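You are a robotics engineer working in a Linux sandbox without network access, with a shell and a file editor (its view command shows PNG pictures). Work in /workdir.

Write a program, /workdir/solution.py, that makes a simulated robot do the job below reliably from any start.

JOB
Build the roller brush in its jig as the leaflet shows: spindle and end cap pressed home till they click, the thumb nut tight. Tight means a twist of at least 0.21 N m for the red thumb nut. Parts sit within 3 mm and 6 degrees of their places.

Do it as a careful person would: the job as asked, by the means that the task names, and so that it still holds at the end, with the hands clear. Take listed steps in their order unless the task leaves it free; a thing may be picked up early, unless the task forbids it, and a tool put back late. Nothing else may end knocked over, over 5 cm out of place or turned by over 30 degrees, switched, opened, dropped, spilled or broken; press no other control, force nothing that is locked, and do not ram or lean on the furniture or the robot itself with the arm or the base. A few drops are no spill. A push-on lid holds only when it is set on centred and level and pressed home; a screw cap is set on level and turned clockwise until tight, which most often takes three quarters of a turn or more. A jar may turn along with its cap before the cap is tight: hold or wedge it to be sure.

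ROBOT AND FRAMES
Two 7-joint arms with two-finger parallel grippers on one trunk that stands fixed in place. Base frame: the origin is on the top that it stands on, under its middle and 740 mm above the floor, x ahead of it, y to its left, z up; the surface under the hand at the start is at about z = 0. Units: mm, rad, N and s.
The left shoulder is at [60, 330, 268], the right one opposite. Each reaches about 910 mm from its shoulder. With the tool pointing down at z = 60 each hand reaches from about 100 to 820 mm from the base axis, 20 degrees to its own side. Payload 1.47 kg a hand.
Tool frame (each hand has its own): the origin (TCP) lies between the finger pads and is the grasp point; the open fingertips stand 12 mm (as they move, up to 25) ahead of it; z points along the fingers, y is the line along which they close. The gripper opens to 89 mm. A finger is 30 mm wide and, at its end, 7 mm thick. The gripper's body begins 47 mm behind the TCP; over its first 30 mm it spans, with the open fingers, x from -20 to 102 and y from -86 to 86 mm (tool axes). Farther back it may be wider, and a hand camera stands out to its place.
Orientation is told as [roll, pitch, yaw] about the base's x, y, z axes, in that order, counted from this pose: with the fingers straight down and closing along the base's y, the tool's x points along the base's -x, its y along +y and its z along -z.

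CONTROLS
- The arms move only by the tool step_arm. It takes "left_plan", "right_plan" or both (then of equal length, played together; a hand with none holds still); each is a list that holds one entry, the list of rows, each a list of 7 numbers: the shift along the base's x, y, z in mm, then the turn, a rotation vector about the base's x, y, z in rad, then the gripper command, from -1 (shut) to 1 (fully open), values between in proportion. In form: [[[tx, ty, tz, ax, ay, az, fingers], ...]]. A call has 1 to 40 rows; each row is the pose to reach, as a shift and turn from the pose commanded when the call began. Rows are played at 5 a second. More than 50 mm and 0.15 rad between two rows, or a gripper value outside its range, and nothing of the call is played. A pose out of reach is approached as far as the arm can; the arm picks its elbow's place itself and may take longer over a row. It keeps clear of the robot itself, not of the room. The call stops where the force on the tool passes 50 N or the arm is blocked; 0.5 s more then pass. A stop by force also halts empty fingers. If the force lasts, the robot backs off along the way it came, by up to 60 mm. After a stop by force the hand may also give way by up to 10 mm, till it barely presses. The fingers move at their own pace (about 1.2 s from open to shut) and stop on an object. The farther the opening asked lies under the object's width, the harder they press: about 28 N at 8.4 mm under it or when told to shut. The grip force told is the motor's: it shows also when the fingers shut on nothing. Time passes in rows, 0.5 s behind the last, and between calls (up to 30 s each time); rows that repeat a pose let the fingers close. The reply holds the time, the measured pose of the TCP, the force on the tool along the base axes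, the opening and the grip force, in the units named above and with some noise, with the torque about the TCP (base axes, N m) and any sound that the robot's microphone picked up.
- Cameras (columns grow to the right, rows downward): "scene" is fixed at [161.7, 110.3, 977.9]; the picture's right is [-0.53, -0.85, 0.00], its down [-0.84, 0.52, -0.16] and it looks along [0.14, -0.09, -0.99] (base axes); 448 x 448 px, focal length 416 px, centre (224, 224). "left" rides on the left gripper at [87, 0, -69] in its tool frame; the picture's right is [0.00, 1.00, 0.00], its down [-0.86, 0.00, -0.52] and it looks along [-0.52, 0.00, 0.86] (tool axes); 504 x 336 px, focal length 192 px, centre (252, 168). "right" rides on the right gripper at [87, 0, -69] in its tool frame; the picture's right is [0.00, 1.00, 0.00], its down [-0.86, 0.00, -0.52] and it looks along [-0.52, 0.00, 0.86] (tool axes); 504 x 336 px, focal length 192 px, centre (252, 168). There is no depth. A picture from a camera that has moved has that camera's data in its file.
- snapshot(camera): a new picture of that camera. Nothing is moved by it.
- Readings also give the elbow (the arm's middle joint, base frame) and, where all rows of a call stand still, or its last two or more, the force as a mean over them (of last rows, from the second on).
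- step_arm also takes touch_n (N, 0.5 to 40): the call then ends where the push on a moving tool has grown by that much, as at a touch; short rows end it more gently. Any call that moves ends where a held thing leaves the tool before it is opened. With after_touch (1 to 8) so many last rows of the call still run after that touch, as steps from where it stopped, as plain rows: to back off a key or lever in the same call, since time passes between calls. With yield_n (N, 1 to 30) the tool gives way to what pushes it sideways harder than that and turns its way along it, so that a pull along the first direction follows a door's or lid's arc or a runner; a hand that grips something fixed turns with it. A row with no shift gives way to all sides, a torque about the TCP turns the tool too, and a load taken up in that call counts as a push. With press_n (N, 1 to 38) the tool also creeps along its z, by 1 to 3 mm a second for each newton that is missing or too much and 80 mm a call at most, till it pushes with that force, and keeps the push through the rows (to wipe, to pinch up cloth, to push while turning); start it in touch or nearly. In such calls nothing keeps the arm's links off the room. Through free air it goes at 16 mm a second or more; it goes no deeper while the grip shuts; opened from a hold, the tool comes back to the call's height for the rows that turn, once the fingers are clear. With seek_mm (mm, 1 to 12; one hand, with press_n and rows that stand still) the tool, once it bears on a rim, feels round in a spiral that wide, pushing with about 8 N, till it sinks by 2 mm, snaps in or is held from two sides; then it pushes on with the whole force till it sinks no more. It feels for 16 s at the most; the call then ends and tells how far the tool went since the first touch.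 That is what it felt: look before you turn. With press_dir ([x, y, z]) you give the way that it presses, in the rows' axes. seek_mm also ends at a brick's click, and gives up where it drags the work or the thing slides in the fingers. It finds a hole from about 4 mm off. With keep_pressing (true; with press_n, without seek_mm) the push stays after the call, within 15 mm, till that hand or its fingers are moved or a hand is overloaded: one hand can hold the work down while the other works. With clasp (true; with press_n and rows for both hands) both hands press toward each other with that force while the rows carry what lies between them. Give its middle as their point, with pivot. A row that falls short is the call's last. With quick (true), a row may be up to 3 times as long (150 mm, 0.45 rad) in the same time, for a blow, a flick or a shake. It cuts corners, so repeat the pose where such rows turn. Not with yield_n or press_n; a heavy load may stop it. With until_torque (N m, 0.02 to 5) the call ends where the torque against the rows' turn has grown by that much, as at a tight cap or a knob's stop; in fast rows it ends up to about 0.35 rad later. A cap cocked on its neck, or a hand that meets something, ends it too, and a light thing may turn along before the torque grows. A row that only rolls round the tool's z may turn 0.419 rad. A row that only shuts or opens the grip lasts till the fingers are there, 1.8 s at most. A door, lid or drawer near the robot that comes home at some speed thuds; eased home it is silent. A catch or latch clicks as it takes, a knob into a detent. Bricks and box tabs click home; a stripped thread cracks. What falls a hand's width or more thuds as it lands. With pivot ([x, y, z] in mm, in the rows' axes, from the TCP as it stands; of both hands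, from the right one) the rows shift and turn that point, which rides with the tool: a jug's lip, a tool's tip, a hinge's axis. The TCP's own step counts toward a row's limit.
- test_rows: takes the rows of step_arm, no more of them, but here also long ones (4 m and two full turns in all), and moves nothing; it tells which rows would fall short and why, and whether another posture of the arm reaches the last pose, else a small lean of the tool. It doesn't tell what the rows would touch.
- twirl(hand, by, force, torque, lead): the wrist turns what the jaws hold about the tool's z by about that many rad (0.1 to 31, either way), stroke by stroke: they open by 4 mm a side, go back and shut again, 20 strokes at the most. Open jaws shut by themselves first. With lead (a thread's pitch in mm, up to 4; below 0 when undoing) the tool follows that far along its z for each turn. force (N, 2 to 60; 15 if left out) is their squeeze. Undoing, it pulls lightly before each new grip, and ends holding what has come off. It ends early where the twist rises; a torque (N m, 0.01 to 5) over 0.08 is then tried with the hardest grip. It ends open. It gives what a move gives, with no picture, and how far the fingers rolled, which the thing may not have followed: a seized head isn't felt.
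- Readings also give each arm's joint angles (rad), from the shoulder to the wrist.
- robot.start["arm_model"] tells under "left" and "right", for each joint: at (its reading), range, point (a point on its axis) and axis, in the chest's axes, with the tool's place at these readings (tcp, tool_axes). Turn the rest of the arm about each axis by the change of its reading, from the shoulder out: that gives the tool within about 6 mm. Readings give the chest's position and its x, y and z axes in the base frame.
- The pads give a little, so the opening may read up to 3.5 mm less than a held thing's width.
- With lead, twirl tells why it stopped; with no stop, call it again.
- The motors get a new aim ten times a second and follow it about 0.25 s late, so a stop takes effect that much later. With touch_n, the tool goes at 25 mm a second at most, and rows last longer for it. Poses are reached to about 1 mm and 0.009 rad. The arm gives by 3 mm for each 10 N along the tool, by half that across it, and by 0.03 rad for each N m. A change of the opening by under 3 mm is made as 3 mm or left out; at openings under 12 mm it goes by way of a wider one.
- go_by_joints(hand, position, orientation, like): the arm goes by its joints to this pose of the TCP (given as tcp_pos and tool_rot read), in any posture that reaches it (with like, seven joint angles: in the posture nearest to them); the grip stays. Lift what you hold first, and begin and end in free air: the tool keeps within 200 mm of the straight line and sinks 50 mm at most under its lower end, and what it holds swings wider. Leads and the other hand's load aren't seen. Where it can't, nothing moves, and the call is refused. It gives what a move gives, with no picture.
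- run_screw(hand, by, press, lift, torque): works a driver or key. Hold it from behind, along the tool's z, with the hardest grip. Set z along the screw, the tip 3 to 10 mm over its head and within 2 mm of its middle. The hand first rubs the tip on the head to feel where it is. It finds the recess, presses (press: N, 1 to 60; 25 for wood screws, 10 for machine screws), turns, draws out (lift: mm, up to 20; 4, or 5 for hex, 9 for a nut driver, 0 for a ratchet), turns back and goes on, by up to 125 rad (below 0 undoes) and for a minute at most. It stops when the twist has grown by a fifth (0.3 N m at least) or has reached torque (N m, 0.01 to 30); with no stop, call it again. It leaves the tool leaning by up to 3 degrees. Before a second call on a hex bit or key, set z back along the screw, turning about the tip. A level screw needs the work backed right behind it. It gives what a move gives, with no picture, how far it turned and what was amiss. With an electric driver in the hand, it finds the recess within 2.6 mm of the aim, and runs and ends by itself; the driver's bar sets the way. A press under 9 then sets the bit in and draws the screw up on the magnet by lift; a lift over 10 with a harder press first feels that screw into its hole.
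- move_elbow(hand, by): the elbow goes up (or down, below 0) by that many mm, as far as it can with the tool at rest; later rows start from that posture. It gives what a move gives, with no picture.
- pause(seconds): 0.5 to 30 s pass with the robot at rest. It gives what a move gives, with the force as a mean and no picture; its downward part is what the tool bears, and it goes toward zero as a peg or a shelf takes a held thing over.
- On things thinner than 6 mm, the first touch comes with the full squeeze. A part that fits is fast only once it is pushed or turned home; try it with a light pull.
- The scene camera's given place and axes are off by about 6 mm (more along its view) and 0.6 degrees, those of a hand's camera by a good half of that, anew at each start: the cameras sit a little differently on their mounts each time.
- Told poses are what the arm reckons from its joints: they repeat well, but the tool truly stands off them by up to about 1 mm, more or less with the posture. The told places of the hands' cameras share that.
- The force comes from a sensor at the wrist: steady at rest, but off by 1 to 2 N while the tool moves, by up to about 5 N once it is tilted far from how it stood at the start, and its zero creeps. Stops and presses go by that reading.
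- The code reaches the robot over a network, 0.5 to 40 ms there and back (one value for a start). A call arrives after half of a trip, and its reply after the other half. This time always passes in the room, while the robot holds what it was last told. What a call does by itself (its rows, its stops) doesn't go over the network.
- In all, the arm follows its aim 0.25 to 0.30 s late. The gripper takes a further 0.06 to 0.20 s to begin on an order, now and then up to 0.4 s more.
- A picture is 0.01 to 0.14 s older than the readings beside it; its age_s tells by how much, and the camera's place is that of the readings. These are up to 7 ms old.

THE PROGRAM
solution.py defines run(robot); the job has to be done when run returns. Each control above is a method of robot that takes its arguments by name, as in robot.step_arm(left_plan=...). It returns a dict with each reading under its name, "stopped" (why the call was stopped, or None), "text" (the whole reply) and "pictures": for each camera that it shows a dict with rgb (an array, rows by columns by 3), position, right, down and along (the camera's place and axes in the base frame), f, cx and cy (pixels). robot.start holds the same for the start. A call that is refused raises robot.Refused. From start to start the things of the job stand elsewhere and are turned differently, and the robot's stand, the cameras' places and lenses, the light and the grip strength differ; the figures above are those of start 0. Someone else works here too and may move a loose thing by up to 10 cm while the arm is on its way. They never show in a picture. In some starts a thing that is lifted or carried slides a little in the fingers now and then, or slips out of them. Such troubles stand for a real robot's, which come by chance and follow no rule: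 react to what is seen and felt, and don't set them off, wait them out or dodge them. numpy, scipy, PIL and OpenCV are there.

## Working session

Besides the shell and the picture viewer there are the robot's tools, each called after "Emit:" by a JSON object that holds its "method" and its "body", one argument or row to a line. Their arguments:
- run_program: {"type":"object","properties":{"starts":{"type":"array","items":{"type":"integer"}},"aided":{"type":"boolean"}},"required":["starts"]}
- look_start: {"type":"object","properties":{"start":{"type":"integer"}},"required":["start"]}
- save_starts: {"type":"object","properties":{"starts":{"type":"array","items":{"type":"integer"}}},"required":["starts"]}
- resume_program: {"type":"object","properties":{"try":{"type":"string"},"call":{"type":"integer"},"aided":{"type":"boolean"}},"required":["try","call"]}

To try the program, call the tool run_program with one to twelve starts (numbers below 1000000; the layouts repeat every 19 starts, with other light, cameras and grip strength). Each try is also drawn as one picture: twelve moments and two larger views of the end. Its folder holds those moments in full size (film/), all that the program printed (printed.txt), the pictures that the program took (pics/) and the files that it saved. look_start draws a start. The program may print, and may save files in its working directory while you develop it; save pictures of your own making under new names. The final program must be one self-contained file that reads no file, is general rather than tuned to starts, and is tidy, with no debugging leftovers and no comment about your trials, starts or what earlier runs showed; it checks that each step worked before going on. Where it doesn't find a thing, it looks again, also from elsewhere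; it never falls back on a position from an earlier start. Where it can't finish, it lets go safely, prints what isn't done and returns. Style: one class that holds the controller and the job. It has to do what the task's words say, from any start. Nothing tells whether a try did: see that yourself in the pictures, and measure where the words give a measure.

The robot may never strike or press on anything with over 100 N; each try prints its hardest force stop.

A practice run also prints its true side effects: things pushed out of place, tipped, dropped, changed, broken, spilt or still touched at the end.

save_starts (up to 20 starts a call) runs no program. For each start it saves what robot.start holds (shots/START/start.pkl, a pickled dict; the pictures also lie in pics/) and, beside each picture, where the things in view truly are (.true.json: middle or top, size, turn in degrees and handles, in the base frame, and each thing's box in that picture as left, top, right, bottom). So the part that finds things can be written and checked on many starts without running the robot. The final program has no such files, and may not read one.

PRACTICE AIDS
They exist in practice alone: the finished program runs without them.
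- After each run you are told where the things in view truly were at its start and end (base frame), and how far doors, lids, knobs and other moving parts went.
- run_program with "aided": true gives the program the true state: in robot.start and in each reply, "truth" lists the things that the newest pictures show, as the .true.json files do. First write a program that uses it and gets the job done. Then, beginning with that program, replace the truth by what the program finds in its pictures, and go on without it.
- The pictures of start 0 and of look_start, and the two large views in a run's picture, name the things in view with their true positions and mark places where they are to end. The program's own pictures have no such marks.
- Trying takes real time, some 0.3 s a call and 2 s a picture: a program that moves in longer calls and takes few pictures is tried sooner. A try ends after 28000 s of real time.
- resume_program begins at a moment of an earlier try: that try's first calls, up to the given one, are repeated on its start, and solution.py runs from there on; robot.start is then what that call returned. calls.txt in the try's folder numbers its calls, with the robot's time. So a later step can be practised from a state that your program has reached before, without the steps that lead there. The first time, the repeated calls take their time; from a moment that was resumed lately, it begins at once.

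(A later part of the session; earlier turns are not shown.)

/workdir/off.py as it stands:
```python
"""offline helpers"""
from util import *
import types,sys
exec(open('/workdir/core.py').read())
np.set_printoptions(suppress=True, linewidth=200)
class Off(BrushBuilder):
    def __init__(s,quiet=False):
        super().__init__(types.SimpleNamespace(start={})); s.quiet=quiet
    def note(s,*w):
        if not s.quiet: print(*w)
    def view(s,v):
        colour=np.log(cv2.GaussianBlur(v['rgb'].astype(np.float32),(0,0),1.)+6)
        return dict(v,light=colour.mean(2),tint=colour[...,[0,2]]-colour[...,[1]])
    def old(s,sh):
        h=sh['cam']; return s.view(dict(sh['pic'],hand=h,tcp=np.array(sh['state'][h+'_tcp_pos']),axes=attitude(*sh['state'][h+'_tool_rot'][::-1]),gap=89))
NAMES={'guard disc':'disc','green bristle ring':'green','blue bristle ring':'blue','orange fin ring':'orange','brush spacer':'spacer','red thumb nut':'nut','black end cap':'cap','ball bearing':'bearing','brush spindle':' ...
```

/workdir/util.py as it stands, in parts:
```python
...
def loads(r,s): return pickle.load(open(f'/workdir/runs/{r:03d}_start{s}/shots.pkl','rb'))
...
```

View /workdir/v/sp.png

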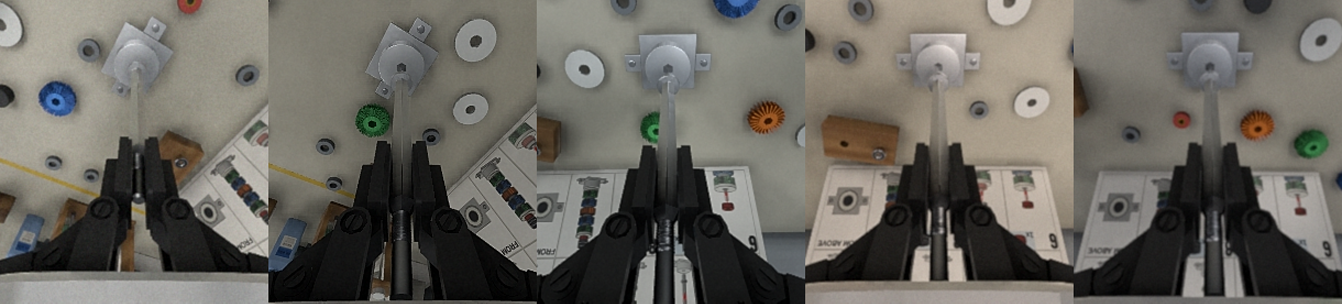

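```bash
cd /workdir && f(){ grep -v -E " (aim|map|test|ELBOW|TEXT|stopped) " runs/022_start$1/log.txt | grep -v -E "spots (green|blue|orange|nut|disc|cap|spacer) .*\), \(.*\), \(.*\), \(.*\), \(XX" | grep -m1 -B$3 -A$4 -E "$2" | cut -c1-${5:-125}; echo; }; f 23 "orange sticks" 14 0 100; f 23 "plan.*\[ ?31[0-9]\.[0-9]* +1[56][0-9]" 0 3; tail -4 runs/022_start23/log.txt | cut -c1-420; f 24 "cap isn" 12 0 140; cat > h5.py <<'E'
from off import *
def th(s): t=s['truth']; return t['things'] if isinstance(t,dict) else t
for st,key in ((30,'spacer'),(37,'spacer'),(25,'orange')):
    S=loads(22,st); i=[k for k,s in enumerate(S) if s['tag']=='setback'][0]; j=[k for k in range(i) if S[k]['tag']=='sight '+key][-1]
    print(st,S[j]['tcp'][:2],[[t['centre'] for t in th(q) if NAMES.get(t['name'])==key and t['centre'][2]<15] for q in (S[j],S[j+1],S[j+2])])
E
python3 h5.py
```

```text
 270.0 spots orange [(0.9, [395.0, 148.0])]
 270.0 fit [393.43 147.78] off [-1.57  0.28] r 6.10 yaw 26.2 score 1.01 res 0.078
 274.9 gripped orange 50.9 [-0.31 -0.01 30.1 ] [393.3  148.    30.1   -0.74   0.  ]
 277.7 inspect orange 1.0 50.9
 277.7 fit [259.73 160.83] off [-0.58  0.42] r 6.15 yaw 28.6 score 1.05 res 0.072
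 282.1 lowered orange [260.6 160.5 184.8] 150.90047312315178 [0.1, -0.6, 0.5]
 284.9 lowered orange [261.3 159.8 184.1] 150.90047312315178 [0.2, -0.9, -0.1]
 287.6 lowered orange [261.4 159.8 184.2] 150.90047312315178 [0.1, -1.0, -0.3]
 290.5 lowered orange [261.4 159.9 184.1] 150.90047312315178 [0.1, -1.2, -0.1]
 293.4 lowered orange [260.9 160.2 185. ] 150.90047312315178 [0.2, -1.0, 0.0]
 296.4 lowered orange [261.8 160.  184.2] 150.90047312315178 [0.1, -1.1, -0.4]
 299.5 lowered orange [260.9 159.9 184.7] 150.90047312315178 [-0.2, -1.2, -0.1]
 302.6 lowered orange [261.6 159.9 184.2] 150.90047312315178 [-0.3, -1.4, -0.5]
 305.9 lowered orange [260.8 159.8 184.9] 150.90047312315178 [-0.2, -1.1, 0.2]
 307.4 SETBACK the orange sticks

 828.9 plan left [314.59 159.18  36.82   1.11   0.45] turn 1.7 room -8.0 cost 38.2
 832.2 spots cap [(0.95, [305.0, 155.0])]
 832.2 fit [306.44 155.06] off [1.44 0.06] r 16.04 yaw 0.0 score 0.91 res 0.110
 860.2 spots green []

 937.8 ELBOW left [138.  556.1 445. ] [320.3  171.6   75.6    0.93   0.46] [1.682, -0.929, -1.525, 2.667, -0.66, 0.901, -1.414]
 937.8 SETBACK the left arm fell short
 937.8 TEXT ight_ft_force: [-0.1, 0.2, -0.1] | right_torque: [-0.04, 0.0, -0.02] | right_grip_width: 88.8 | right_grasp_force: 0.0 | right_joint angles: [-0.129, -0.574, -0.314, 2.211, -0.169, 1.484, -2.323] | right_elbow: [-57.9, -331.0, 541.0] | left joints allow a turn about the tool's z of: [1.92, -5.236] | chest position: [-0.1, -0.1, 267.9] | chest axes: [[1.0, 0.0, 0.0003], [0.0, 1.0, 0.0002], [-0.0003, -0.000
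 941.0 ELBOW left [100.1 568.9 441. ] [330.6  188.5  117.8    0.93   0.45] [1.524, -0.981, -1.349, 2.658, -0.606, 1.011, -1.438]
 759.4 spots blue []
 759.4 spots orange []
 759.4 spots nut []
 759.4 spots disc [(0.53, [500.0, -318.0]), (0.5, [492.0, 292.0]), (0.47, [85.0, 360.0]), (0.45, [468.0, -78.0]), (0.38, [65.0, -285.0])]
 759.4 spots cap [(0.63, [162.0, -192.0]), (0.45, [250.0, -378.0]), (0.4, [258.0, 610.0]), (0.37, [300.0, -362.0]), (0.35, [440.0, 610.0])]
 759.4 spots spacer [(0.58, [300.0, -362.0]), (0.58, [265.0, 615.0]), (0.47, [358.0, -385.0]), (0.45, [245.0, -385.0]), (0.44, [312.0, 615.0
 759.4 plan right [ 162.61 -193.49   36.46   -1.46   -0.36] turn 2.4 room 12.4 cost 5.2
 768.8 spots cap [(0.36, [168.0, -198.0])]
 768.8 fit [ 163.94 -204.03] off [-3.56 -6.53] r 16.15 yaw 60.0 score 0.13 res 0.314
 768.8 plan right [ 161.05 -197.31   36.01   -4.31    0.8 ] turn 5.2 room 12.0 cost 7.2
 776.0 spots cap [(0.65, [164.0, -192.0])]
 776.0 fit [ 163.52 -188.83] off [-0.42  2.7 ] r 15.88 yaw 60.0 score 1.04 res 0.124
 776.0 SETBACK the cap isn't where it was seen

30 [129.4  79.9] [[[68.0, -241.0, 5.0], [261.0, -142.0, 5.0], [433.0, -237.0, 5.0], [130.0, 81.0, 5.0]], [[68.0, -241.0, 5.0], [261.0, -142.0, 5.0], [433.0, -237.0, 5.0], [72.0, 141.0, 5.0]], [[68.0, -241.0, 5.0], [261.0, -142.0, 5.0], [433.0, -237.0, 5.0], [72.0, 141.0, 5.0]]]
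37 [232.5  99.8] [[[231.0, 99.0, 5.0], [143.0, 171.0, 5.0], [436.0, -24.0, 5.0], [186.0, -132.0, 5.0]], [[191.0, 130.0, 5.0], [143.0, 171.0, 5.0], [436.0, -24.0, 5.0], [186.0, -132.0, 5.0]], [[191.0, 130.0, 5.0], [143.0, 171.0, 5.0], [436.0, -24.0, 5.0], [186.0, -132.0, 5.0]]]
25 [309.9 400.3] [[[310.0, 400.0, 10.0]], [[264.0, 422.0, 10.0]], [[264.0, 422.0, 10.0]]]
```

```bash
cd /workdir; ls; wc -l core.py; sed -n 1,330p core.py
```

```text
b2.py
base.py
cal0r.npy
cal1.py
core.py
d1.py
dev.py
e2.py
ed.py
h1.py
h10.py
h11.py
h12.py
h13.py
h2.py
h3.py
h4.py
h5.py
h6.py
h7.py
h8.py
h9.py
lg.sh
m3.py
m4.py
m5.py
m6.py
m7.py
off.py
old
p1.py
p2.py
p3.py
p4.py
pics
r1.py
r2.py
runs
shots
solution.py
start0
t1.py
util.py
v
x1.py
944 core.py
"""Builds the roller brush in its jig, guided by the hand cameras and the wrist force sensors.

Lengths are in mm and angles in rad. A pose is [x, y, z, yaw, lean]: the tool points down, leans
about the line along which its fingers close, and is turned about the vertical.
"""
import itertools
import math
from collections import namedtuple

import cv2
import numpy as np
from scipy import ndimage
from scipy.optimize import least_squares
from scipy.spatial.transform import Rotation

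Kind = namedtuple("Kind", "radius height bore sides tips tint spread light")
# bore, sides: inradius and number of sides of the hole (0: round); tips: height of the fingertips
# over the underside in a grip; tint, spread, light: colour and brightness against the table top.
KINDS = {
    "disc": Kind(27, 8, 7.3, 0, 2, (-.03, .075), .05, (-.2, .6)),
    "green": Kind(26, 20, 6.25, 6, 8, (-.75, -.47), .3, (-2, 0)),
    "blue": Kind(26, 20, 6.25, 6, 8, (-.55, .58), .3, (-2, 0)),
    "orange": Kind(26, 20, 6.25, 6, 8, (.56, -.69), .35, (-2, 0)),
    "spacer": Kind(15, 10, 7.3, 0, 2, (-.05, .1), .08, (-1.2, -.15)),
    "nut": Kind(14, 12, 4.2, 0, 3, (.62, -.13), .25, (-2, .3)),
    "bearing": Kind(11, 7, 4, 0, 1, (-.02, .06), .13, (-2.5, 1.5)),
    "cap": Kind(16, 19, 0, 0, 8, (-.04, .11), .1, (-2.5, -.7)),
    "spindle": Kind(6, 212, 0, 0, 147, (-.02, .06), .13, (-2.5, 1.5)),
    "jig": Kind(38, 30, 6.2, 6, 0, (-.03, .1), .075, (-.8, 1.5)),
    "block": Kind(35, 26, 0, 0, 0, (.24, -.24), .14, (-1.6, .1)),
}
STACK = ["disc", "green", "spacer", "blue", "spacer", "orange", "spacer", "blue", "spacer", "green", "disc"]
ORDER = ["spindle"] + STACK + ["nut", "bearing", "cap"]
OBLONG = {"jig": [(38, 38), (12, 59)], "block": [(60, 35)]}  # half sides of their rectangles
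# Place along the block, height of the underside, and radius and height of the steel rim that shows.
IN_BLOCK = {"spindle": (25, 6, 12, 31), "bearing": (-35, 36, 11, 43)}
SPINDLE_FOOT, COLLAR_TOP, THREAD_TOP, CAP_SEAT, SPINDLE_TOP = 8, 35, 200, 205, 220  # heights in the jig
NUT_PITCH, NUT_TORQUE = 1.25, .3
PALM_CLEAR = 181  # the lowest that the TCP can go on the spindle's axis

SIDE = {"left": 1, "right": -1}
SHOULDER = {hand: np.array([60., 330. * side]) for hand, side in SIDE.items()}
PARK = {hand: np.array([330, 500 * side, 340, 1.2 * side, 0]) for hand, side in SIDE.items()}
SURVEY = {"left": [(290, 500, 1., .45), (450, 450, .8, .35), (470, 190, .2, .35), (280, 170, 0, .45)],
          "right": [(280, -310, -.4, .45), (450, -290, -.4, .35), (460, -60, 0, .35), (290, -60, 0, .45)]}
TRAVEL_Z = 290
LEANS = (0, -.36, .45, .8)
OPEN = 89.
FORCE_LIMIT = 50
TAU = 2 * math.pi


class Setback(Exception):
    """A step went wrong in a way that another attempt may mend."""


def attitude(yaw, lean=0., roll=0.):
    """The tool's axes, as columns, in the base frame."""
    return Rotation.from_euler("xyz", [roll, lean, yaw]).as_matrix() @ np.diag([-1., 1, -1])


def wrap(angle, period=TAU):
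    return (angle + period / 2) % period - period / 2


def heading(angle):
    return np.array([np.cos(angle), np.sin(angle)])


def tip_length(gap):
    """How far the fingertips stand ahead of the TCP at this opening."""
    return float(np.interp(gap, [0, 12, 30, 40, 54, 70, 89], [24.3, 25.1, 24.9, 24.2, 22.1, 18.6, 12]))


class BrushBuilder:
    def __init__(self, robot):
        self.robot = robot
        self.now = dict(robot.start)
        self.gap = dict.fromkeys(SIDE, OPEN)
        self.active = None
        self.holding = None  # name of the part in the active hand
        self.clicked = False
        self.held = None  # the middle of its underside, in the tool's axes
        self.taken_at = None  # the pose in which it was gripped
        self.mount = {hand: np.zeros(6) for hand in SIDE}  # each camera's error, in its tool's axes
        self.table_tint = {}
        self.jig = None
        self.socket = {}  # the jig's socket [x, y, yaw of a flat] as each arm reckons it
        self.block = None
        self.loose = []  # (name, xy) of the parts on the table
        self.mirages = []  # places where a closer look showed no part
        self.clutter = np.zeros((0, 3))
        self.todo = list(ORDER)
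        self.stack_top = COLLAR_TOP
        self.surveys = 0

    def note(self, *words):
        pass

    # ---------------------------------------------------------------- motion

    def call(self, control, **arguments):
        reply = getattr(self.robot, control)(**arguments)
        self.now.update(reply)
        self.clicked |= "heard: snap" in reply["text"] or "heard: click" in reply["text"]
        return reply

    def tcp(self, hand):
        return np.array(self.now[hand + "_tcp_pos"], float)

    def axes(self, hand):
        return attitude(*self.now[hand + "_tool_rot"][::-1])

    def pose(self, hand):
        """The hand's pose, its yaw counted on through the wrist's whole range."""
        _, lean, yaw = self.now[hand + "_tool_rot"]
        rough = self.yaw_at(hand, self.tcp(hand), self.now[hand + "_joint angles"][6] + math.pi)
        return np.r_[self.tcp(hand), rough + wrap(yaw - rough), lean]

    def width(self, hand):
        return self.now[hand + "_grip_width"]

    @staticmethod
    def polar(hand, xy):
        dx, dy = np.asarray(xy)[:2] - SHOULDER[hand]
        return np.array([math.hypot(dx, dy), math.atan2(dy, dx)])

    def yaw_at(self, hand, xy, turn):
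        """The yaw at which the wrist's last joint stands `turn` (0 to 2 pi) from the start of its range."""
        return self.polar(hand, xy)[1] + SIDE[hand] * turn

    def turn_at(self, hand, xy, yaw):
        return SIDE[hand] * (yaw - self.polar(hand, xy)[1])

    def line(self, start, path, stride=45., swing=.14):
        """The poses along a path, in steps small enough for one row each."""
        poses = []
        for goal in np.array(path, float):
            change = goal - start
            steps = math.ceil(max(np.linalg.norm(change[:3]) / stride, np.linalg.norm(change[3:]) / swing, 1))
            poses += [start + change * (i + 1) / steps for i in range(steps)]
            start = goal
        return poses

    def rows(self, hand, poses):
        """The shifts and turns that lead from the present pose to these, a turn counted on past half a circle."""
        place, axes, rows, last = self.tcp(hand), self.axes(hand), [], np.array([0., 0, 0, 1])
        for pose in poses:
            quat = Rotation.from_matrix(attitude(*pose[3:]) @ axes.T).as_quat()
            last = quat if quat @ last > 0 else -quat
            sine = np.linalg.norm(last[:3]) + 1e-12
            rows.append(np.r_[pose[:3] - place, last[:3] / sine * 2 * math.atan2(sine, last[3])])
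        return rows

    def play(self, hand, rows, touch=None):
        """Plays rows of shifts and turns. With `touch` (N) a contact ends them, and True is returned."""
        plan = [[*map(float, row), 2 * self.gap[hand] / OPEN - 1] for row in rows]
        stopped = self.call("step_arm", **{hand + "_plan": [plan]}, **({"touch_n": touch} if touch and touch < FORCE_LIMIT else {}))["stopped"]
        if stopped:
            self.note("stopped", stopped[:130], self.tcp(hand), self.now[hand + "_ft_force"], self.now[hand + "_torque"])
        self.check_hold(hand)
        if stopped and not (touch and "force" in stopped):
            raise Setback(f"the {hand} arm stopped: {stopped}")
        return bool(stopped)

    def check_hold(self, hand):
        if self.holding and abs(self.width(hand) - 2 * KINDS[self.holding].radius) > 4:
            lost, self.holding = self.holding, None
            raise Setback(f"the {lost} slipped out of the fingers")

    def go(self, hand, *path, hold=0):
        poses = self.line(self.pose(hand), path)
        poses += poses[-1:] * hold
        for first in range(0, len(poses), 40):
            self.play(hand, self.rows(hand, poses[first:first + 40]))
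        error = np.abs(self.pose(hand) - poses[-1])
        if error[:3].max() > 8 or error[3:].max() > .1:
            raise Setback(f"the {hand} arm fell short")

    def nudge(self, hand, x=0., y=0., z=0., turn=0., stride=45., hold=0, touch=None):
        """A straight move from where the hand was last sent."""
        change = np.array([x, y, z, 0, 0, turn])
        rows = self.line(np.zeros(6), [change], stride)
        return self.play(hand, rows + rows[-1:] * hold, touch)

    def aim(self, hand, within=.35):
        """Brings the held part over the socket."""
        for _ in range(5):
            error = self.socket[hand][:2] - self.part(hand)[:2]
            self.note("aim", error.round(2))
            if np.linalg.norm(error) < within:
                return
            self.nudge(hand, *error)

    def route(self, hand, start, goal):
        """Up to the travel height, round the arm's own column to above the goal, and down."""
        start, goal = np.array(start, float), np.array(goal, float)
        ends = [np.r_[self.polar(hand, pose), max(pose[2], TRAVEL_Z), pose[3:]] for pose in (start, goal)]
        steps = math.ceil(max(np.linalg.norm((goal - start)[:2]) / 170, 1))
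        arc = [np.r_[SHOULDER[hand] + p[0] * heading(p[1]), p[2:]] for p in np.linspace(*ends, steps + 1)]
        path = arc + [goal]
        return [b for a, b in zip([start] + path, path) if np.abs(b - a).max() > 1e-6] or [goal]

    def travel(self, hand, goal, **options):
        if self.active not in (None, hand):
            self.park(self.active)
        self.active = hand
        self.go(hand, *self.route(hand, self.pose(hand), goal), **options)

    def park(self, hand):
        self.go(hand, *self.route(hand, self.pose(hand), PARK[hand]))
        self.active = None

    def unwind(self, hand):
        """Parks the arm with its elbow up and its wrist in the turn that yaw_at counts from."""
        side, pose = SIDE[hand], PARK[hand]
        posture = [-side * self.polar(hand, pose)[1], -.3, 0, 1.9, 0, 1.2, self.turn_at(hand, pose, pose[3]) - math.pi]
        self.call("go_by_joints", hand=hand, position=pose[:3].tolist(), orientation=[0, 0, float(pose[3])], like=posture)

    def reaches(self, hand, path):
        if self.active not in (None, hand):
            self.park(self.active)
        rows = [[*map(float, row), 1] for row in self.rows(hand, self.line(self.pose(hand), path, 250, 1.))]
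        text = self.robot.test_rows(**{hand + "_plan": [rows]})["text"]
        if "every row is in reach" not in text:
            self.note("test", hand, np.round(path[-1], 2), text[-170:])
        return "every row is in reach" in text

    def grip(self, hand, gap):
        self.gap[hand] = min(max(gap, 0), OPEN)
        self.nudge(hand)

    def seek(self, hand):
        """Feels round for the hole with a light push."""
        still = [[0] * 6 + [2 * self.gap[hand] / OPEN - 1]] * 3
        reply = self.call("step_arm", **{hand + "_plan": [still]}, press_n=8, seek_mm=4)
        self.note("seek", self.part(hand), reply["stopped"], self.clicked)
        self.check_hold(hand)

    def push_home(self, hand, name):
        """Pushes down slowly, at last up to the arm's force limit, till the part is heard to click."""
        for touch in (20, 38, FORCE_LIMIT, FORCE_LIMIT):
            if not self.clicked:
                self.nudge(hand, z=-32, stride=.8, touch=touch)
                self.note("push", touch, self.tcp(hand), self.clicked)
        if not self.clicked:
            raise Setback(f"the {name} didn't click")

    # ---------------------------------------------------------------- seeing

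    def look(self, hand, tag=""):
        picture = self.call("snapshot", camera=hand)["pictures"][hand]
        colour = np.log(cv2.GaussianBlur(picture["rgb"].astype(np.float32), (0, 0), 1.) + 6)
        return dict(picture, hand=hand, tcp=self.tcp(hand), axes=self.axes(hand), gap=self.width(hand),
                    light=colour.mean(2), tint=colour[..., [0, 2]] - colour[..., [1]])

    def camera(self, view, mount=None):
        """The camera's true place and axes (rows: right, down, along)."""
        mount = self.mount[view["hand"]] if mount is None else mount
        turn = Rotation.from_rotvec(view["axes"] @ mount[3:]).as_matrix()
        return view["position"] + view["axes"] @ mount[:3], np.array([view["right"], view["down"], view["along"]]) @ turn.T

    def project(self, view, points, mount=None):
        place, axes = self.camera(view, mount)
        seen = (np.asarray(points, float) - place) @ axes.T
        return seen[..., :2] * view["f"] / np.maximum(seen[..., 2:], 1e-3) + [view["cx"], view["cy"]]

    def sample(self, view, image, x, y, z):
        """The image's values where it shows these points."""
        pixels = (self.project(view, np.stack(np.broadcast_arrays(x, y, z), -1)) - .5).clip(-9, 999).astype(np.float32)
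        return cv2.remap(image.astype(np.float32), pixels[..., 0], pixels[..., 1], cv2.INTER_LINEAR)

    @staticmethod
    def commonest_tint(views):
        tints = np.concatenate([view["tint"][:185:2, 100:400:2].reshape(-1, 2) for view in views])
        counts, reds, blues = np.histogram2d(*tints.T, bins=100, range=[[-.5, .5]] * 2)
        i, j = np.unravel_index(ndimage.gaussian_filter(counts, 1).argmax(), counts.shape)
        tint = np.array([reds[i], blues[j]])
        for _ in range(4):
            tint = tints[np.linalg.norm(tints - tint, axis=1) < .025].mean(0)
        return tint

    def study(self, view):
        """Marks the bare table top, and counts tint and brightness from it."""
        tint = view["tint"] - self.table_tint[view["hand"]]
        row, column = np.indices(view["light"].shape)
        clear = (row < 185) | ((row < 295) & (abs(column - view["cx"]) < .7 * view["gap"]))  # not the hand itself
        bare = (np.linalg.norm(cv2.blur(tint, (3, 3)), axis=2) < .03) & clear
        bare = cv2.morphologyEx(bare.astype(np.float32), cv2.MORPH_OPEN, np.ones((3, 3)))
        usual = (view["light"] * bare).sum() / (bare.sum() + 1)
        table = (cv2.blur(view["light"] * bare, (61, 61)) + .02 * usual) / (cv2.blur(bare, (61, 61)) + .02)
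        light = view["light"] - table
        return dict(view, light=light, tint=tint, clear=clear, bare=(bare > 0) & (light > -.7))

    @staticmethod
    def coloured(view, name):
        kind = KINDS[name]
        return ((np.linalg.norm(view["tint"] - kind.tint, axis=2) < kind.spread) & view["clear"] & ~view["bare"]
                & (view["light"] > kind.light[0]) & (view["light"] < kind.light[1]))

    def spot(self, views, name, centre=(310, 120), span=(390, 640)):
        """Patches of a thing's colour and outline on the bare table, as (score, [x, y, yaw]), best first."""
        kind, cell = KINDS[name], 4. if name in OBLONG else 2.5
        x, y = np.meshgrid(*[np.arange(c - s, c + s, cell) for c, s in zip(centre, span)], indexing="ij")
        size = int((2 * kind.radius + 20) / cell)
        a, b = np.mgrid[-size:size + 1, -size:size + 1] * cell
        yaws, shapes = [0.], [np.hypot(a, b) - kind.radius]
        if name in OBLONG:
            yaws = np.radians(np.arange(0, 180, 10))
            shapes = [np.min([np.maximum(abs(a * c + b * s) - length, abs(b * c - a * s) - width)
                              for length, width in OBLONG[name]], axis=0) for c, s in map(heading, yaws)]

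        def mean(image, region):
            return cv2.filter2D(image, -1, (region / region.sum()).astype(np.float32))

        scores = []
        for view in views:
            own, bare, clear = (self.sample(view, image, x, y, 7 if name == "jig" else kind.height / 2)
                                for image in (self.coloured(view, name), view["bare"], view["clear"]))
            scores.append([])
            for shape in shapes:
                core, rim = (shape < -1.5) & (np.hypot(a, b) >= kind.bore), (shape > 5) & (shape < 17)
                alone = np.minimum(1, 2.2 * mean(bare, rim) / np.maximum(mean(clear, rim), .5))
                scores[-1].append(ndimage.gaussian_filter((mean(own, core) - mean(own, rim)) * alone, 1))
        scores = np.sort(scores, axis=0)[-2:].mean(0)
        best = scores.max(0)
        peaks = np.argwhere((best == ndimage.maximum_filter(best, int(2.5 * kind.radius / cell))) & (best > .3))
        found = [(float(best[i, j]), np.array([x[i, j], y[i, j], yaws[scores[:, i, j].argmax()]])) for i, j in peaks]
        return sorted(found, key=lambda item: -item[0])
```

```bash
cd /workdir; sed -n 330,660p core.py
```

```text
    @staticmethod
    def outline(radius, sides, yaw, count=48):
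        """Points and outward normals of a circle, or of a hexagon with a flat facing `yaw`."""
        if sides:
            angles = np.repeat(yaw + np.arange(sides) * TAU / sides, count // sides)
            along = np.tile(np.linspace(-.42, .42, count // sides), sides)[:, None]
        else:
            angles, along = np.arange(count) * TAU / count, 0
        normals = np.stack([np.cos(angles), np.sin(angles)], 1)
        return radius * (normals + along * normals[:, ::-1] * [-1, 1]), normals

    def fit(self, view, centre, radius, sides=0, search=8., image=None):
        """Fits a level outline near `centre` that is brighter outside, in the picture or in `image`.

        Returns its centre, the yaw of a flat, and how much of it shows as an edge (0 to 1).
        """
        cell, half = .25, 1.2 * radius + search + 1
        ticks = np.arange(-half, half, cell)
        image = view["rgb"].mean(2) if image is None else image
        grey = self.sample(view, image, centre[0] + ticks[:, None], centre[1] + ticks, centre[2])
        slopes = [np.tanh(4 / cell * ndimage.gaussian_filter(np.log(grey + 8), 2, order=order))
                  for order in ((1, 0), (0, 1))]
        size, best = int(1.2 * radius / cell) + 3, (-1e9,)
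        for yaw in np.radians(np.arange(0, 60, 6) if sides else [0]):
            points, normals = self.outline(radius, sides, yaw, 96)
            cells = tuple(np.round(points / cell).astype(int).T + size)
            total = 0
            for slope, part in zip(slopes, normals.T):
                pattern = np.zeros((2 * size + 1,) * 2, np.float32)
                np.add.at(pattern, cells, part / len(part))
                total = total + cv2.matchTemplate(slope, pattern, cv2.TM_CCORR)
            if total.max() > best[0]:
                best = total.max(), (np.array(np.unravel_index(total.argmax(), total.shape)) + size) * cell - half, yaw
        score, middle, yaw = best
        for reach in (1.5, 1.2, 1.):
            points, normals = self.outline(radius, sides, yaw)
            across = np.arange(-reach - .5, reach + .51, .1)
            probes = (middle + points)[:, None] + across[:, None] * normals[:, None]
            profiles = ndimage.map_coordinates(grey, np.moveaxis((probes + half) / cell, -1, 0), order=1)
            rise = np.maximum(ndimage.gaussian_filter1d(profiles, 2, axis=1, order=1), 0)[:, 5:-5]
            strength = rise.max(1)
            rise = np.maximum(rise - strength[:, None] / 2, 0)
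            offsets = rise @ across[5:-5] / (rise.sum(1) + 1e-9)
            weights = trust = np.minimum(strength / (np.median(strength) + 1e-9), 1)
            model = np.column_stack([normals, np.ones(len(points)), (points * normals[:, ::-1]) @ [1, -1]])
            for _ in range(4):
                step = np.linalg.lstsq(model * weights[:, None], offsets * weights, rcond=1e-6)[0]
                weights = trust / np.hypot(1, (offsets - model @ step) / .15)
            middle, radius, yaw = middle + step[:2], radius + step[2], yaw + step[3]
        self.note("fit", (centre[:2] + middle).round(2), "off", middle.round(2), "r %.2f yaw %.1f score %.2f res %.3f" % (radius, np.degrees(yaw) % 60, score, np.median(abs(offsets - model @ step))))
        return np.r_[centre[:2] + middle, centre[2]], yaw, score

    def photograph_table(self):
        """Pictures of the whole table; each round is taken from other places."""
        nudge = np.array([(0, 0), (-45, 50), (15, -55), (-60, -30)][self.surveys % 4])
        self.surveys += 1
        views = []
        for hand in SIDE:
            taken = []
            self.grip(hand, OPEN)
            for x, y, yaw, lean in SURVEY[hand]:
                self.travel(hand, [*(nudge + (x, y)), 340, yaw, lean], hold=1)
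                taken.append(self.look(hand, "survey"))
            self.table_tint.setdefault(hand, self.commonest_tint(taken))
            views += map(self.study, taken)
        return views

    def rod_edges(self, views, xy):
        """How plainly the edges of a rod that stands at this place show."""
        across, heights, found = np.arange(-14., 15), np.arange(50., 200, 3)[:, None], [0.]
        for view in views:
            x, y = xy[:, None] + heading(math.atan2(*(xy - view["position"][:2])[::-1]) + TAU / 4)[:, None] * across
            seen = self.sample(view, view["clear"], x, y, heights).min(1) > .5
            slopes = np.tanh(20 * np.diff(self.sample(view, view["light"], x, y, heights)[seen]))
            found.append(abs(slopes.sum(0)).mean() / max(seen.sum(), 30))
        return sum(found) / len(views)

    def find_block(self, views, near=None):
        """Sets the block's place, with its yaw pointing at the spindle's end; tells whether it was seen."""
        found = [place for score, place in (self.spot(views, "block", near, (150, 150)) if near is not None
                                            else self.spot(views, "block")) if score > .55]
        if near is not None:
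            found = sorted((place for place in found if math.dist(place[:2], near[:2]) < 115),
                           key=lambda place: math.dist(place[:2], near[:2]))
        if not found:
            return False

        def belief(place):
            edges = self.rod_edges(views, place[:2] + IN_BLOCK["spindle"][0] * heading(place[2]))
            before = 0 if self.block is None else math.cos(place[2] - self.block[2])
            return edges * ("spindle" in self.todo) + .02 * before

        self.block = max((found[0] + [0, 0, turn] for turn in (0, math.pi)), key=belief)
        return True

    def on_jig(self, xy):
        along, across = (abs((xy[:2] - self.jig[:2]) @ heading(self.jig[2] + turn)) for turn in (0, TAU / 4))
        return any(along < length + 4 and across < width + 4 for length, width in OBLONG["jig"])

    def candidates(self, views, name, least, *region):
        """Where these pictures show a part of this kind that isn't known yet, likeliest first."""
        found = [(score - .3 * any(math.dist(place[:2], xy) < 12 for xy in self.mirages), place[:2])
                 for score, place in self.spot(views, name, *region) if score > least and not self.on_jig(place)
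                 and all(math.dist(place[:2], xy) > 18 for _, xy in self.loose)]
        self.note("spots", name, [(round(s, 2), p.round().tolist()) for s, p in found[:5]])
        return [xy for _, xy in sorted(found, key=lambda item: -item[0])]

    def map_table(self, views):
        """Finds the block, the loose parts and whatever else stands tall on the table."""
        self.find_block(views)
        self.loose = []
        for name in ["green", "blue", "orange", "nut", "disc", "cap", "spacer"] + ["bearing"] * (self.todo[0] == "bearing"):
            found = self.candidates(views, name, .85 if name == "bearing" else .3)
            self.loose += [(name, xy) for xy in found[:self.todo.count(name)]]
        x, y = np.mgrid[-60:700:8., -520:760:8.]
        hidden = (x > 60) | (abs(y) > 460)
        known = [(xy, 45) for _, xy in self.loose] + [(xy, 90) for xy in (*SHOULDER.values(), (0, 0), self.jig)]
        for centre, radius in known + [(self.block, 70)] * (self.block is not None):
            hidden &= np.hypot(x - centre[0], y - centre[1]) > radius
        open_table = [cv2.morphologyEx((view["bare"] & (cv2.blur(view["tint"][..., 1], (7, 7)) < .018)).astype(np.uint8),
                                       cv2.MORPH_OPEN, np.ones((5, 5))) for view in views]
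        heights = np.zeros(x.shape)
        for z, top in ((0, 0), (45, 0), (70, 100), (100, 130), (130, 165), (165, 210), (210, 265)):
            hidden &= ~np.any([self.sample(view, mask, x, y, z) > .5 for view, mask in zip(views, open_table)], axis=0)
            heights[ndimage.binary_opening(hidden, np.ones((3, 3)))] = top
        heights = ndimage.grey_closing(heights, 11)
        self.clutter = np.stack([x, y, heights], -1)[heights > 0]
        self.note("map", self.block, [(n, xy.round().tolist()) for n, xy in self.loose])

    def calibrate(self, hand):
        """Finds the camera's error and the socket's place together, from views all round the socket."""
        jig, sights = KINDS["jig"], []
        socket = np.r_[self.jig[:2], jig.height]

        def misfit(unknowns):
            errors = [self.project(view, unknowns[6:], unknowns[:6]) - pixel for view, pixel, _ in sights]
            return np.r_[np.ravel(errors) / .2, unknowns[:3] / 4, unknowns[3:6] / .008, (unknowns[8] - jig.height) / .3]

        self.grip(hand, OPEN)
        for turn, stations in ((4.2, ((0, 100), (0, 25), (0, 200))), (2.6, ((0, 25),)),
                               (1.1, ((0, 200), (50, 100), (-50, 100), (0, 25)))):
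            yaw = self.yaw_at(hand, socket, turn)
            above = np.r_[socket[:2], TRAVEL_Z, yaw, 0]
            if not self.reaches(hand, self.route(hand, self.pose(hand), above)):
                continue
            self.travel(hand, above)
            for aside, height in stations:
                pose = np.r_[socket[:2] + aside * heading(yaw + TAU / 4), jig.height + height, yaw, 0]
                if self.clearance(hand, pose, OPEN, self.obstacles(pose)) < 2:
                    continue
                self.go(hand, pose, hold=1)
                view = self.look(hand, "socket")
                centre, flat, score = self.fit(view, socket, jig.bore, 6, search=14 if len(sights) < 3 else 8)
                if score > .4:
                    sights.append((view, self.project(view, centre), height))
                    solved = least_squares(misfit, np.r_[self.mount[hand], socket], loss="soft_l1", x_scale="jac").x
                    self.mount[hand], socket = solved[:6], solved[6:]
        if len(sights) >= 4:
            nearest = min(height for _, _, height in sights)
            flats = [self.fit(view, socket, jig.bore, 6, search=2)[1] for view, _, height in sights if height == nearest]
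            self.socket[hand] = np.r_[socket[:2], np.angle(np.exp(6j * np.array(flats)).sum()) / 6]
            self.jig[:2] = socket[:2]
            self.note("calibrated", hand, self.socket[hand].round(3), self.mount[hand].round(4), misfit(solved).round(1))

    # ---------------------------------------------------------------- planning

    def obstacles(self, near, spare=None):
        """Points on everything that a hand could meet near this place, but for the part at `spare`."""
        def drum(xy, radius, *heights):
            rings = [self.outline(r, 0, 0, int(r * 1.3) + 4)[0] for r in np.arange(radius, 0, -10)]
            return np.array([[*point, z] for point in np.vstack(rings) + xy[:2] for z in heights])

        def slab(place, half_length, half_width, *heights):
            a, b = (np.linspace(-half, half, int(half / 3) + 2) for half in (half_length, half_width))
            along, across = heading(place[2]), heading(place[2] + TAU / 4)
            return np.array([[*(place[:2] + i * along + j * across), z] for i in a for j in b for z in heights])

        points = [self.clutter, drum(np.zeros(2), 50, 20, 45), slab(np.array([-17., 0, 0]), 93, 30, 88, 112),
                  slab(self.jig, 38, 38, 6), slab(self.jig, 12, 59, 12), drum(self.jig, 30, 15, 30)]
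        points += [drum(np.array([-.23 * (z - 110), 0]), 15, z) for z in range(120, 500, 20)]
        for column in SHOULDER.values():
            points += [drum(column, 63, 15), drum(column, 48, *range(40, 340, 40))]
        if "spindle" not in self.todo:
            points += [drum(self.jig, 27, *np.arange(self.stack_top, 30, -15)), drum(self.jig, 7, *range(228, 30, -15))]
        things = [(xy, KINDS[name].radius, [KINDS[name].height]) for name, xy in self.loose]
        if self.block is not None:
            points.append(slab(self.block, 60, 35, 26))
            things.append((self.in_block("bearing"), 11, [43]))
            if "spindle" in self.todo:
                things.append((self.in_block("spindle"), 8, range(220, 30, -15)))
        points += [drum(xy, radius, *heights) for xy, radius, heights in things
                   if spare is None or np.linalg.norm(xy[:2] - spare[:2]) > 15]
        points = np.vstack(points)
        return points[np.linalg.norm(points[:, :2] - near[:2], axis=1) < np.where(points[:, 2] > 100, 480, 300)]

    def clearance(self, hand, pose, gap, points):
        """The least room round the hand as it comes along its own axis to this pose."""
        axes, inner = attitude(*pose[3:]), gap / 2
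        x, y, z = ((points - pose[:3]) @ axes).T
        y = abs(y)
        # x from, x to, |y| from, |y| to, foremost z: fingers, knuckles, body, camera, wrist
        boxes = [(-15, 15, inner - 7, inner + 11, 25), (-17, 17, inner, inner + 27, -18), (-22, 22, -9, inner + 46, -43),
                 (-28, 28, -9, 59, -43), (-42, 42, -9, 59, -76), (-64, 0, -9, 34, -76),
                 (72, 122, -9, 24, -56), (0, 96, -9, 24, -84), (-48, 48, -9, 48, -150)]
        room = min(np.max([x0 - x, x - x1, y0 - y, y - y1, z - front], axis=0).min(initial=99) for x0, x1, y0, y1, front in boxes)
        inward = np.r_[-heading(self.polar(hand, pose)[1]), 0]
        joint = pose[:3] - 250 * axes[:, 2] + 70 * np.cross(axes[:, 2], np.cross(inward, axes[:, 2]))
        tall = points[(points[:, 0] > 150) & (points[:, 2] > 100)]
        for along in (0, 60, 120, 180):  # the forearm, whose way to the elbow is known less and less well
            centre = joint + along * (.8 * inward + [0, 0, .6])
            room = min(room, np.linalg.norm(tall - centre, axis=1).min(initial=999) - 58 - .3 * along)
        return room

    @staticmethod
    def grasp_pose(name, place, yaw, lean):
        """The pose in which the fingertips hold a part whose underside has its middle at `place`."""
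        kind, axes = KINDS[name], attitude(yaw, lean)
        corner = 15 * np.clip(lean / .52, -1, 1)  # a leaning finger grips with its lower corner
        touch = place + [0, 0, kind.tips + (15 - abs(corner)) * abs(math.sin(lean))]
        return np.r_[touch + corner * axes[:, 0] - tip_length(2 * kind.radius) * axes[:, 2], yaw, lean]

    @staticmethod
    def backed(pose, distance):
        return pose - np.r_[distance * attitude(*pose[3:])[:, 2], 0, 0]

    @staticmethod
    def opening(name):
        return 40. if name == "spindle" else 2. * KINDS[name].radius + 14

    def in_block(self, name):
        along, underside = IN_BLOCK[name][:2]
        return np.r_[self.block[:2] + along * heading(self.block[2]), underside]

    def grasps(self, name, place, hands, leans, flat=None):
        """The poses in which these hands could hold a part at `place`, as (cost, hand, pose, room), handiest first."""
        points, choices = self.obstacles(place, spare=place), []
        for hand in hands:
            distance = self.polar(hand, place)[0]
            if math.dist(place[:2], SHOULDER[hand] * [1, -1]) < 150:  # too near the other arm's column
                continue
            turns = np.arange(.3, TAU - .25, TAU / 36)
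            if flat is not None:
                turns = (self.turn_at(hand, place, flat + TAU / 4) + np.arange(6) * TAU / 6) % TAU
            for turn, lean in itertools.product(turns[(turns > .25) & (turns < TAU - .25)], leans):
                wrist = math.hypot(distance + 247 * math.sin(lean) * math.cos(turn), 247 * math.sin(lean) * math.sin(turn))
                if 200 < wrist < 680 and (lean <= 0 or (distance < 420 and wrist < 520)):
                    pose = self.grasp_pose(name, place, self.yaw_at(hand, place, turn), lean)
                    room = self.clearance(hand, pose, self.opening(name), points)
                    cost = (8 * (lean != 0 or hand not in self.socket) + 2 * abs(lean) + .4 * abs(turn - 1.2)
                            + .5 * (hand != self.active) + max(wrist - 560, 240 - wrist, 0) / 20
                            - min(room, 12) / 3 + (10 - 2 * room) * (room < 0))
                    choices.append((cost, hand, pose, room))
        return sorted(choices, key=lambda choice: choice[0])

    def reachable(self, choices, least_room, lead_in=()):
        """The first of these choices, as (hand, pose), that the arm can reach, or None."""
        tried = []
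        for cost, hand, pose, room in choices:
            if room < least_room or any(hand == other and np.abs(pose - failed)[3:].max() < .2 for other, failed in tried):
                continue
            start = lead_in[-1] if lead_in else self.pose(hand)
            if self.reaches(hand, [*lead_in, *self.route(hand, start, self.backed(pose, 90)), pose]):
                self.note("plan", hand, pose.round(2), "turn %.1f room %.1f cost %.1f" % (self.turn_at(hand, pose, pose[3]), room, cost))
                return hand, pose
            tried.append((hand, pose))
        return None

    def plan_grasp(self, name, place):
        """The handiest hand and pose that reach the part and keep clear of all else."""
        if name == "spindle":
            choices = self.grasps(name, place, self.socket, (0,), self.block[2])
        else:
            choices = self.grasps(name, place, SIDE, LEANS)
        plan = self.reachable(choices, -15)
        if plan is None:
            raise Setback(f"no hand reaches the {name}")
        return plan

    # ---------------------------------------------------------------- picking

    def survey(self):
        self.map_table(self.photograph_table())

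    def expected(self, name):
        """Where the underside of the next part of this kind should be."""
        for _ in range(3):
            places = [xy for other, xy in self.loose if other == name]
            if places:
                return np.r_[min(places, key=lambda xy: math.dist(xy, self.jig[:2])), 0]
            if name in IN_BLOCK and self.block is not None:
                return self.in_block(name)
            self.survey()
        raise Setback(f"no {name} is to be seen")

    def forget(self, place):
        self.loose = [(name, xy) for name, xy in self.loose if np.linalg.norm(xy - place[:2]) > 15]

    def steel_rim(self, view, name, place):
        """The place of the spindle or the bearing, by its steel rim on the wood."""
        radius, height = IN_BLOCK[name][2:]
        redness = 100 * np.exp(view["tint"][..., 0] - view["tint"][..., 1])
        centre, _, score = self.fit(view, np.r_[place[:2], height], radius, image=redness)
        return np.r_[centre[:2], place[2]] if score > .2 else None

    def sight(self, hand, name, place):
        """Looks for the part from close by. Returns where it is now, or None."""
        view, kind = self.study(self.look(hand, "sight " + name)), KINDS[name]
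        if place[2] > 0:
            return self.steel_rim(view, name, self.in_block(name)) if self.find_block([view], self.block) else None
        self.forget(place)
        found = self.candidates([view], name, .6, place, (130, 130))
        xy = next((xy for xy in found if math.dist(xy, place[:2]) < 15), None)
        if xy is None:
            self.mirages.append(place[:2])
            if not found:
                return None
            xy = found[0]
        centre, _, score = self.fit(view, np.r_[xy, kind.height], kind.bore or kind.radius, kind.sides, search=6)
        self.loose.append((name, centre[:2]))
        return np.r_[centre[:2], 0]

    def pick(self, name):
        """Grips a part of this kind; returns the hand."""
        kind = KINDS[name]
        for _ in range(6):
            place = self.expected(name)
            hand, pose = self.plan_grasp(name, place)
            self.gap[hand] = self.opening(name)
            self.travel(hand, self.backed(pose, 90), hold=1)
            seen = self.sight(hand, name, place)
```

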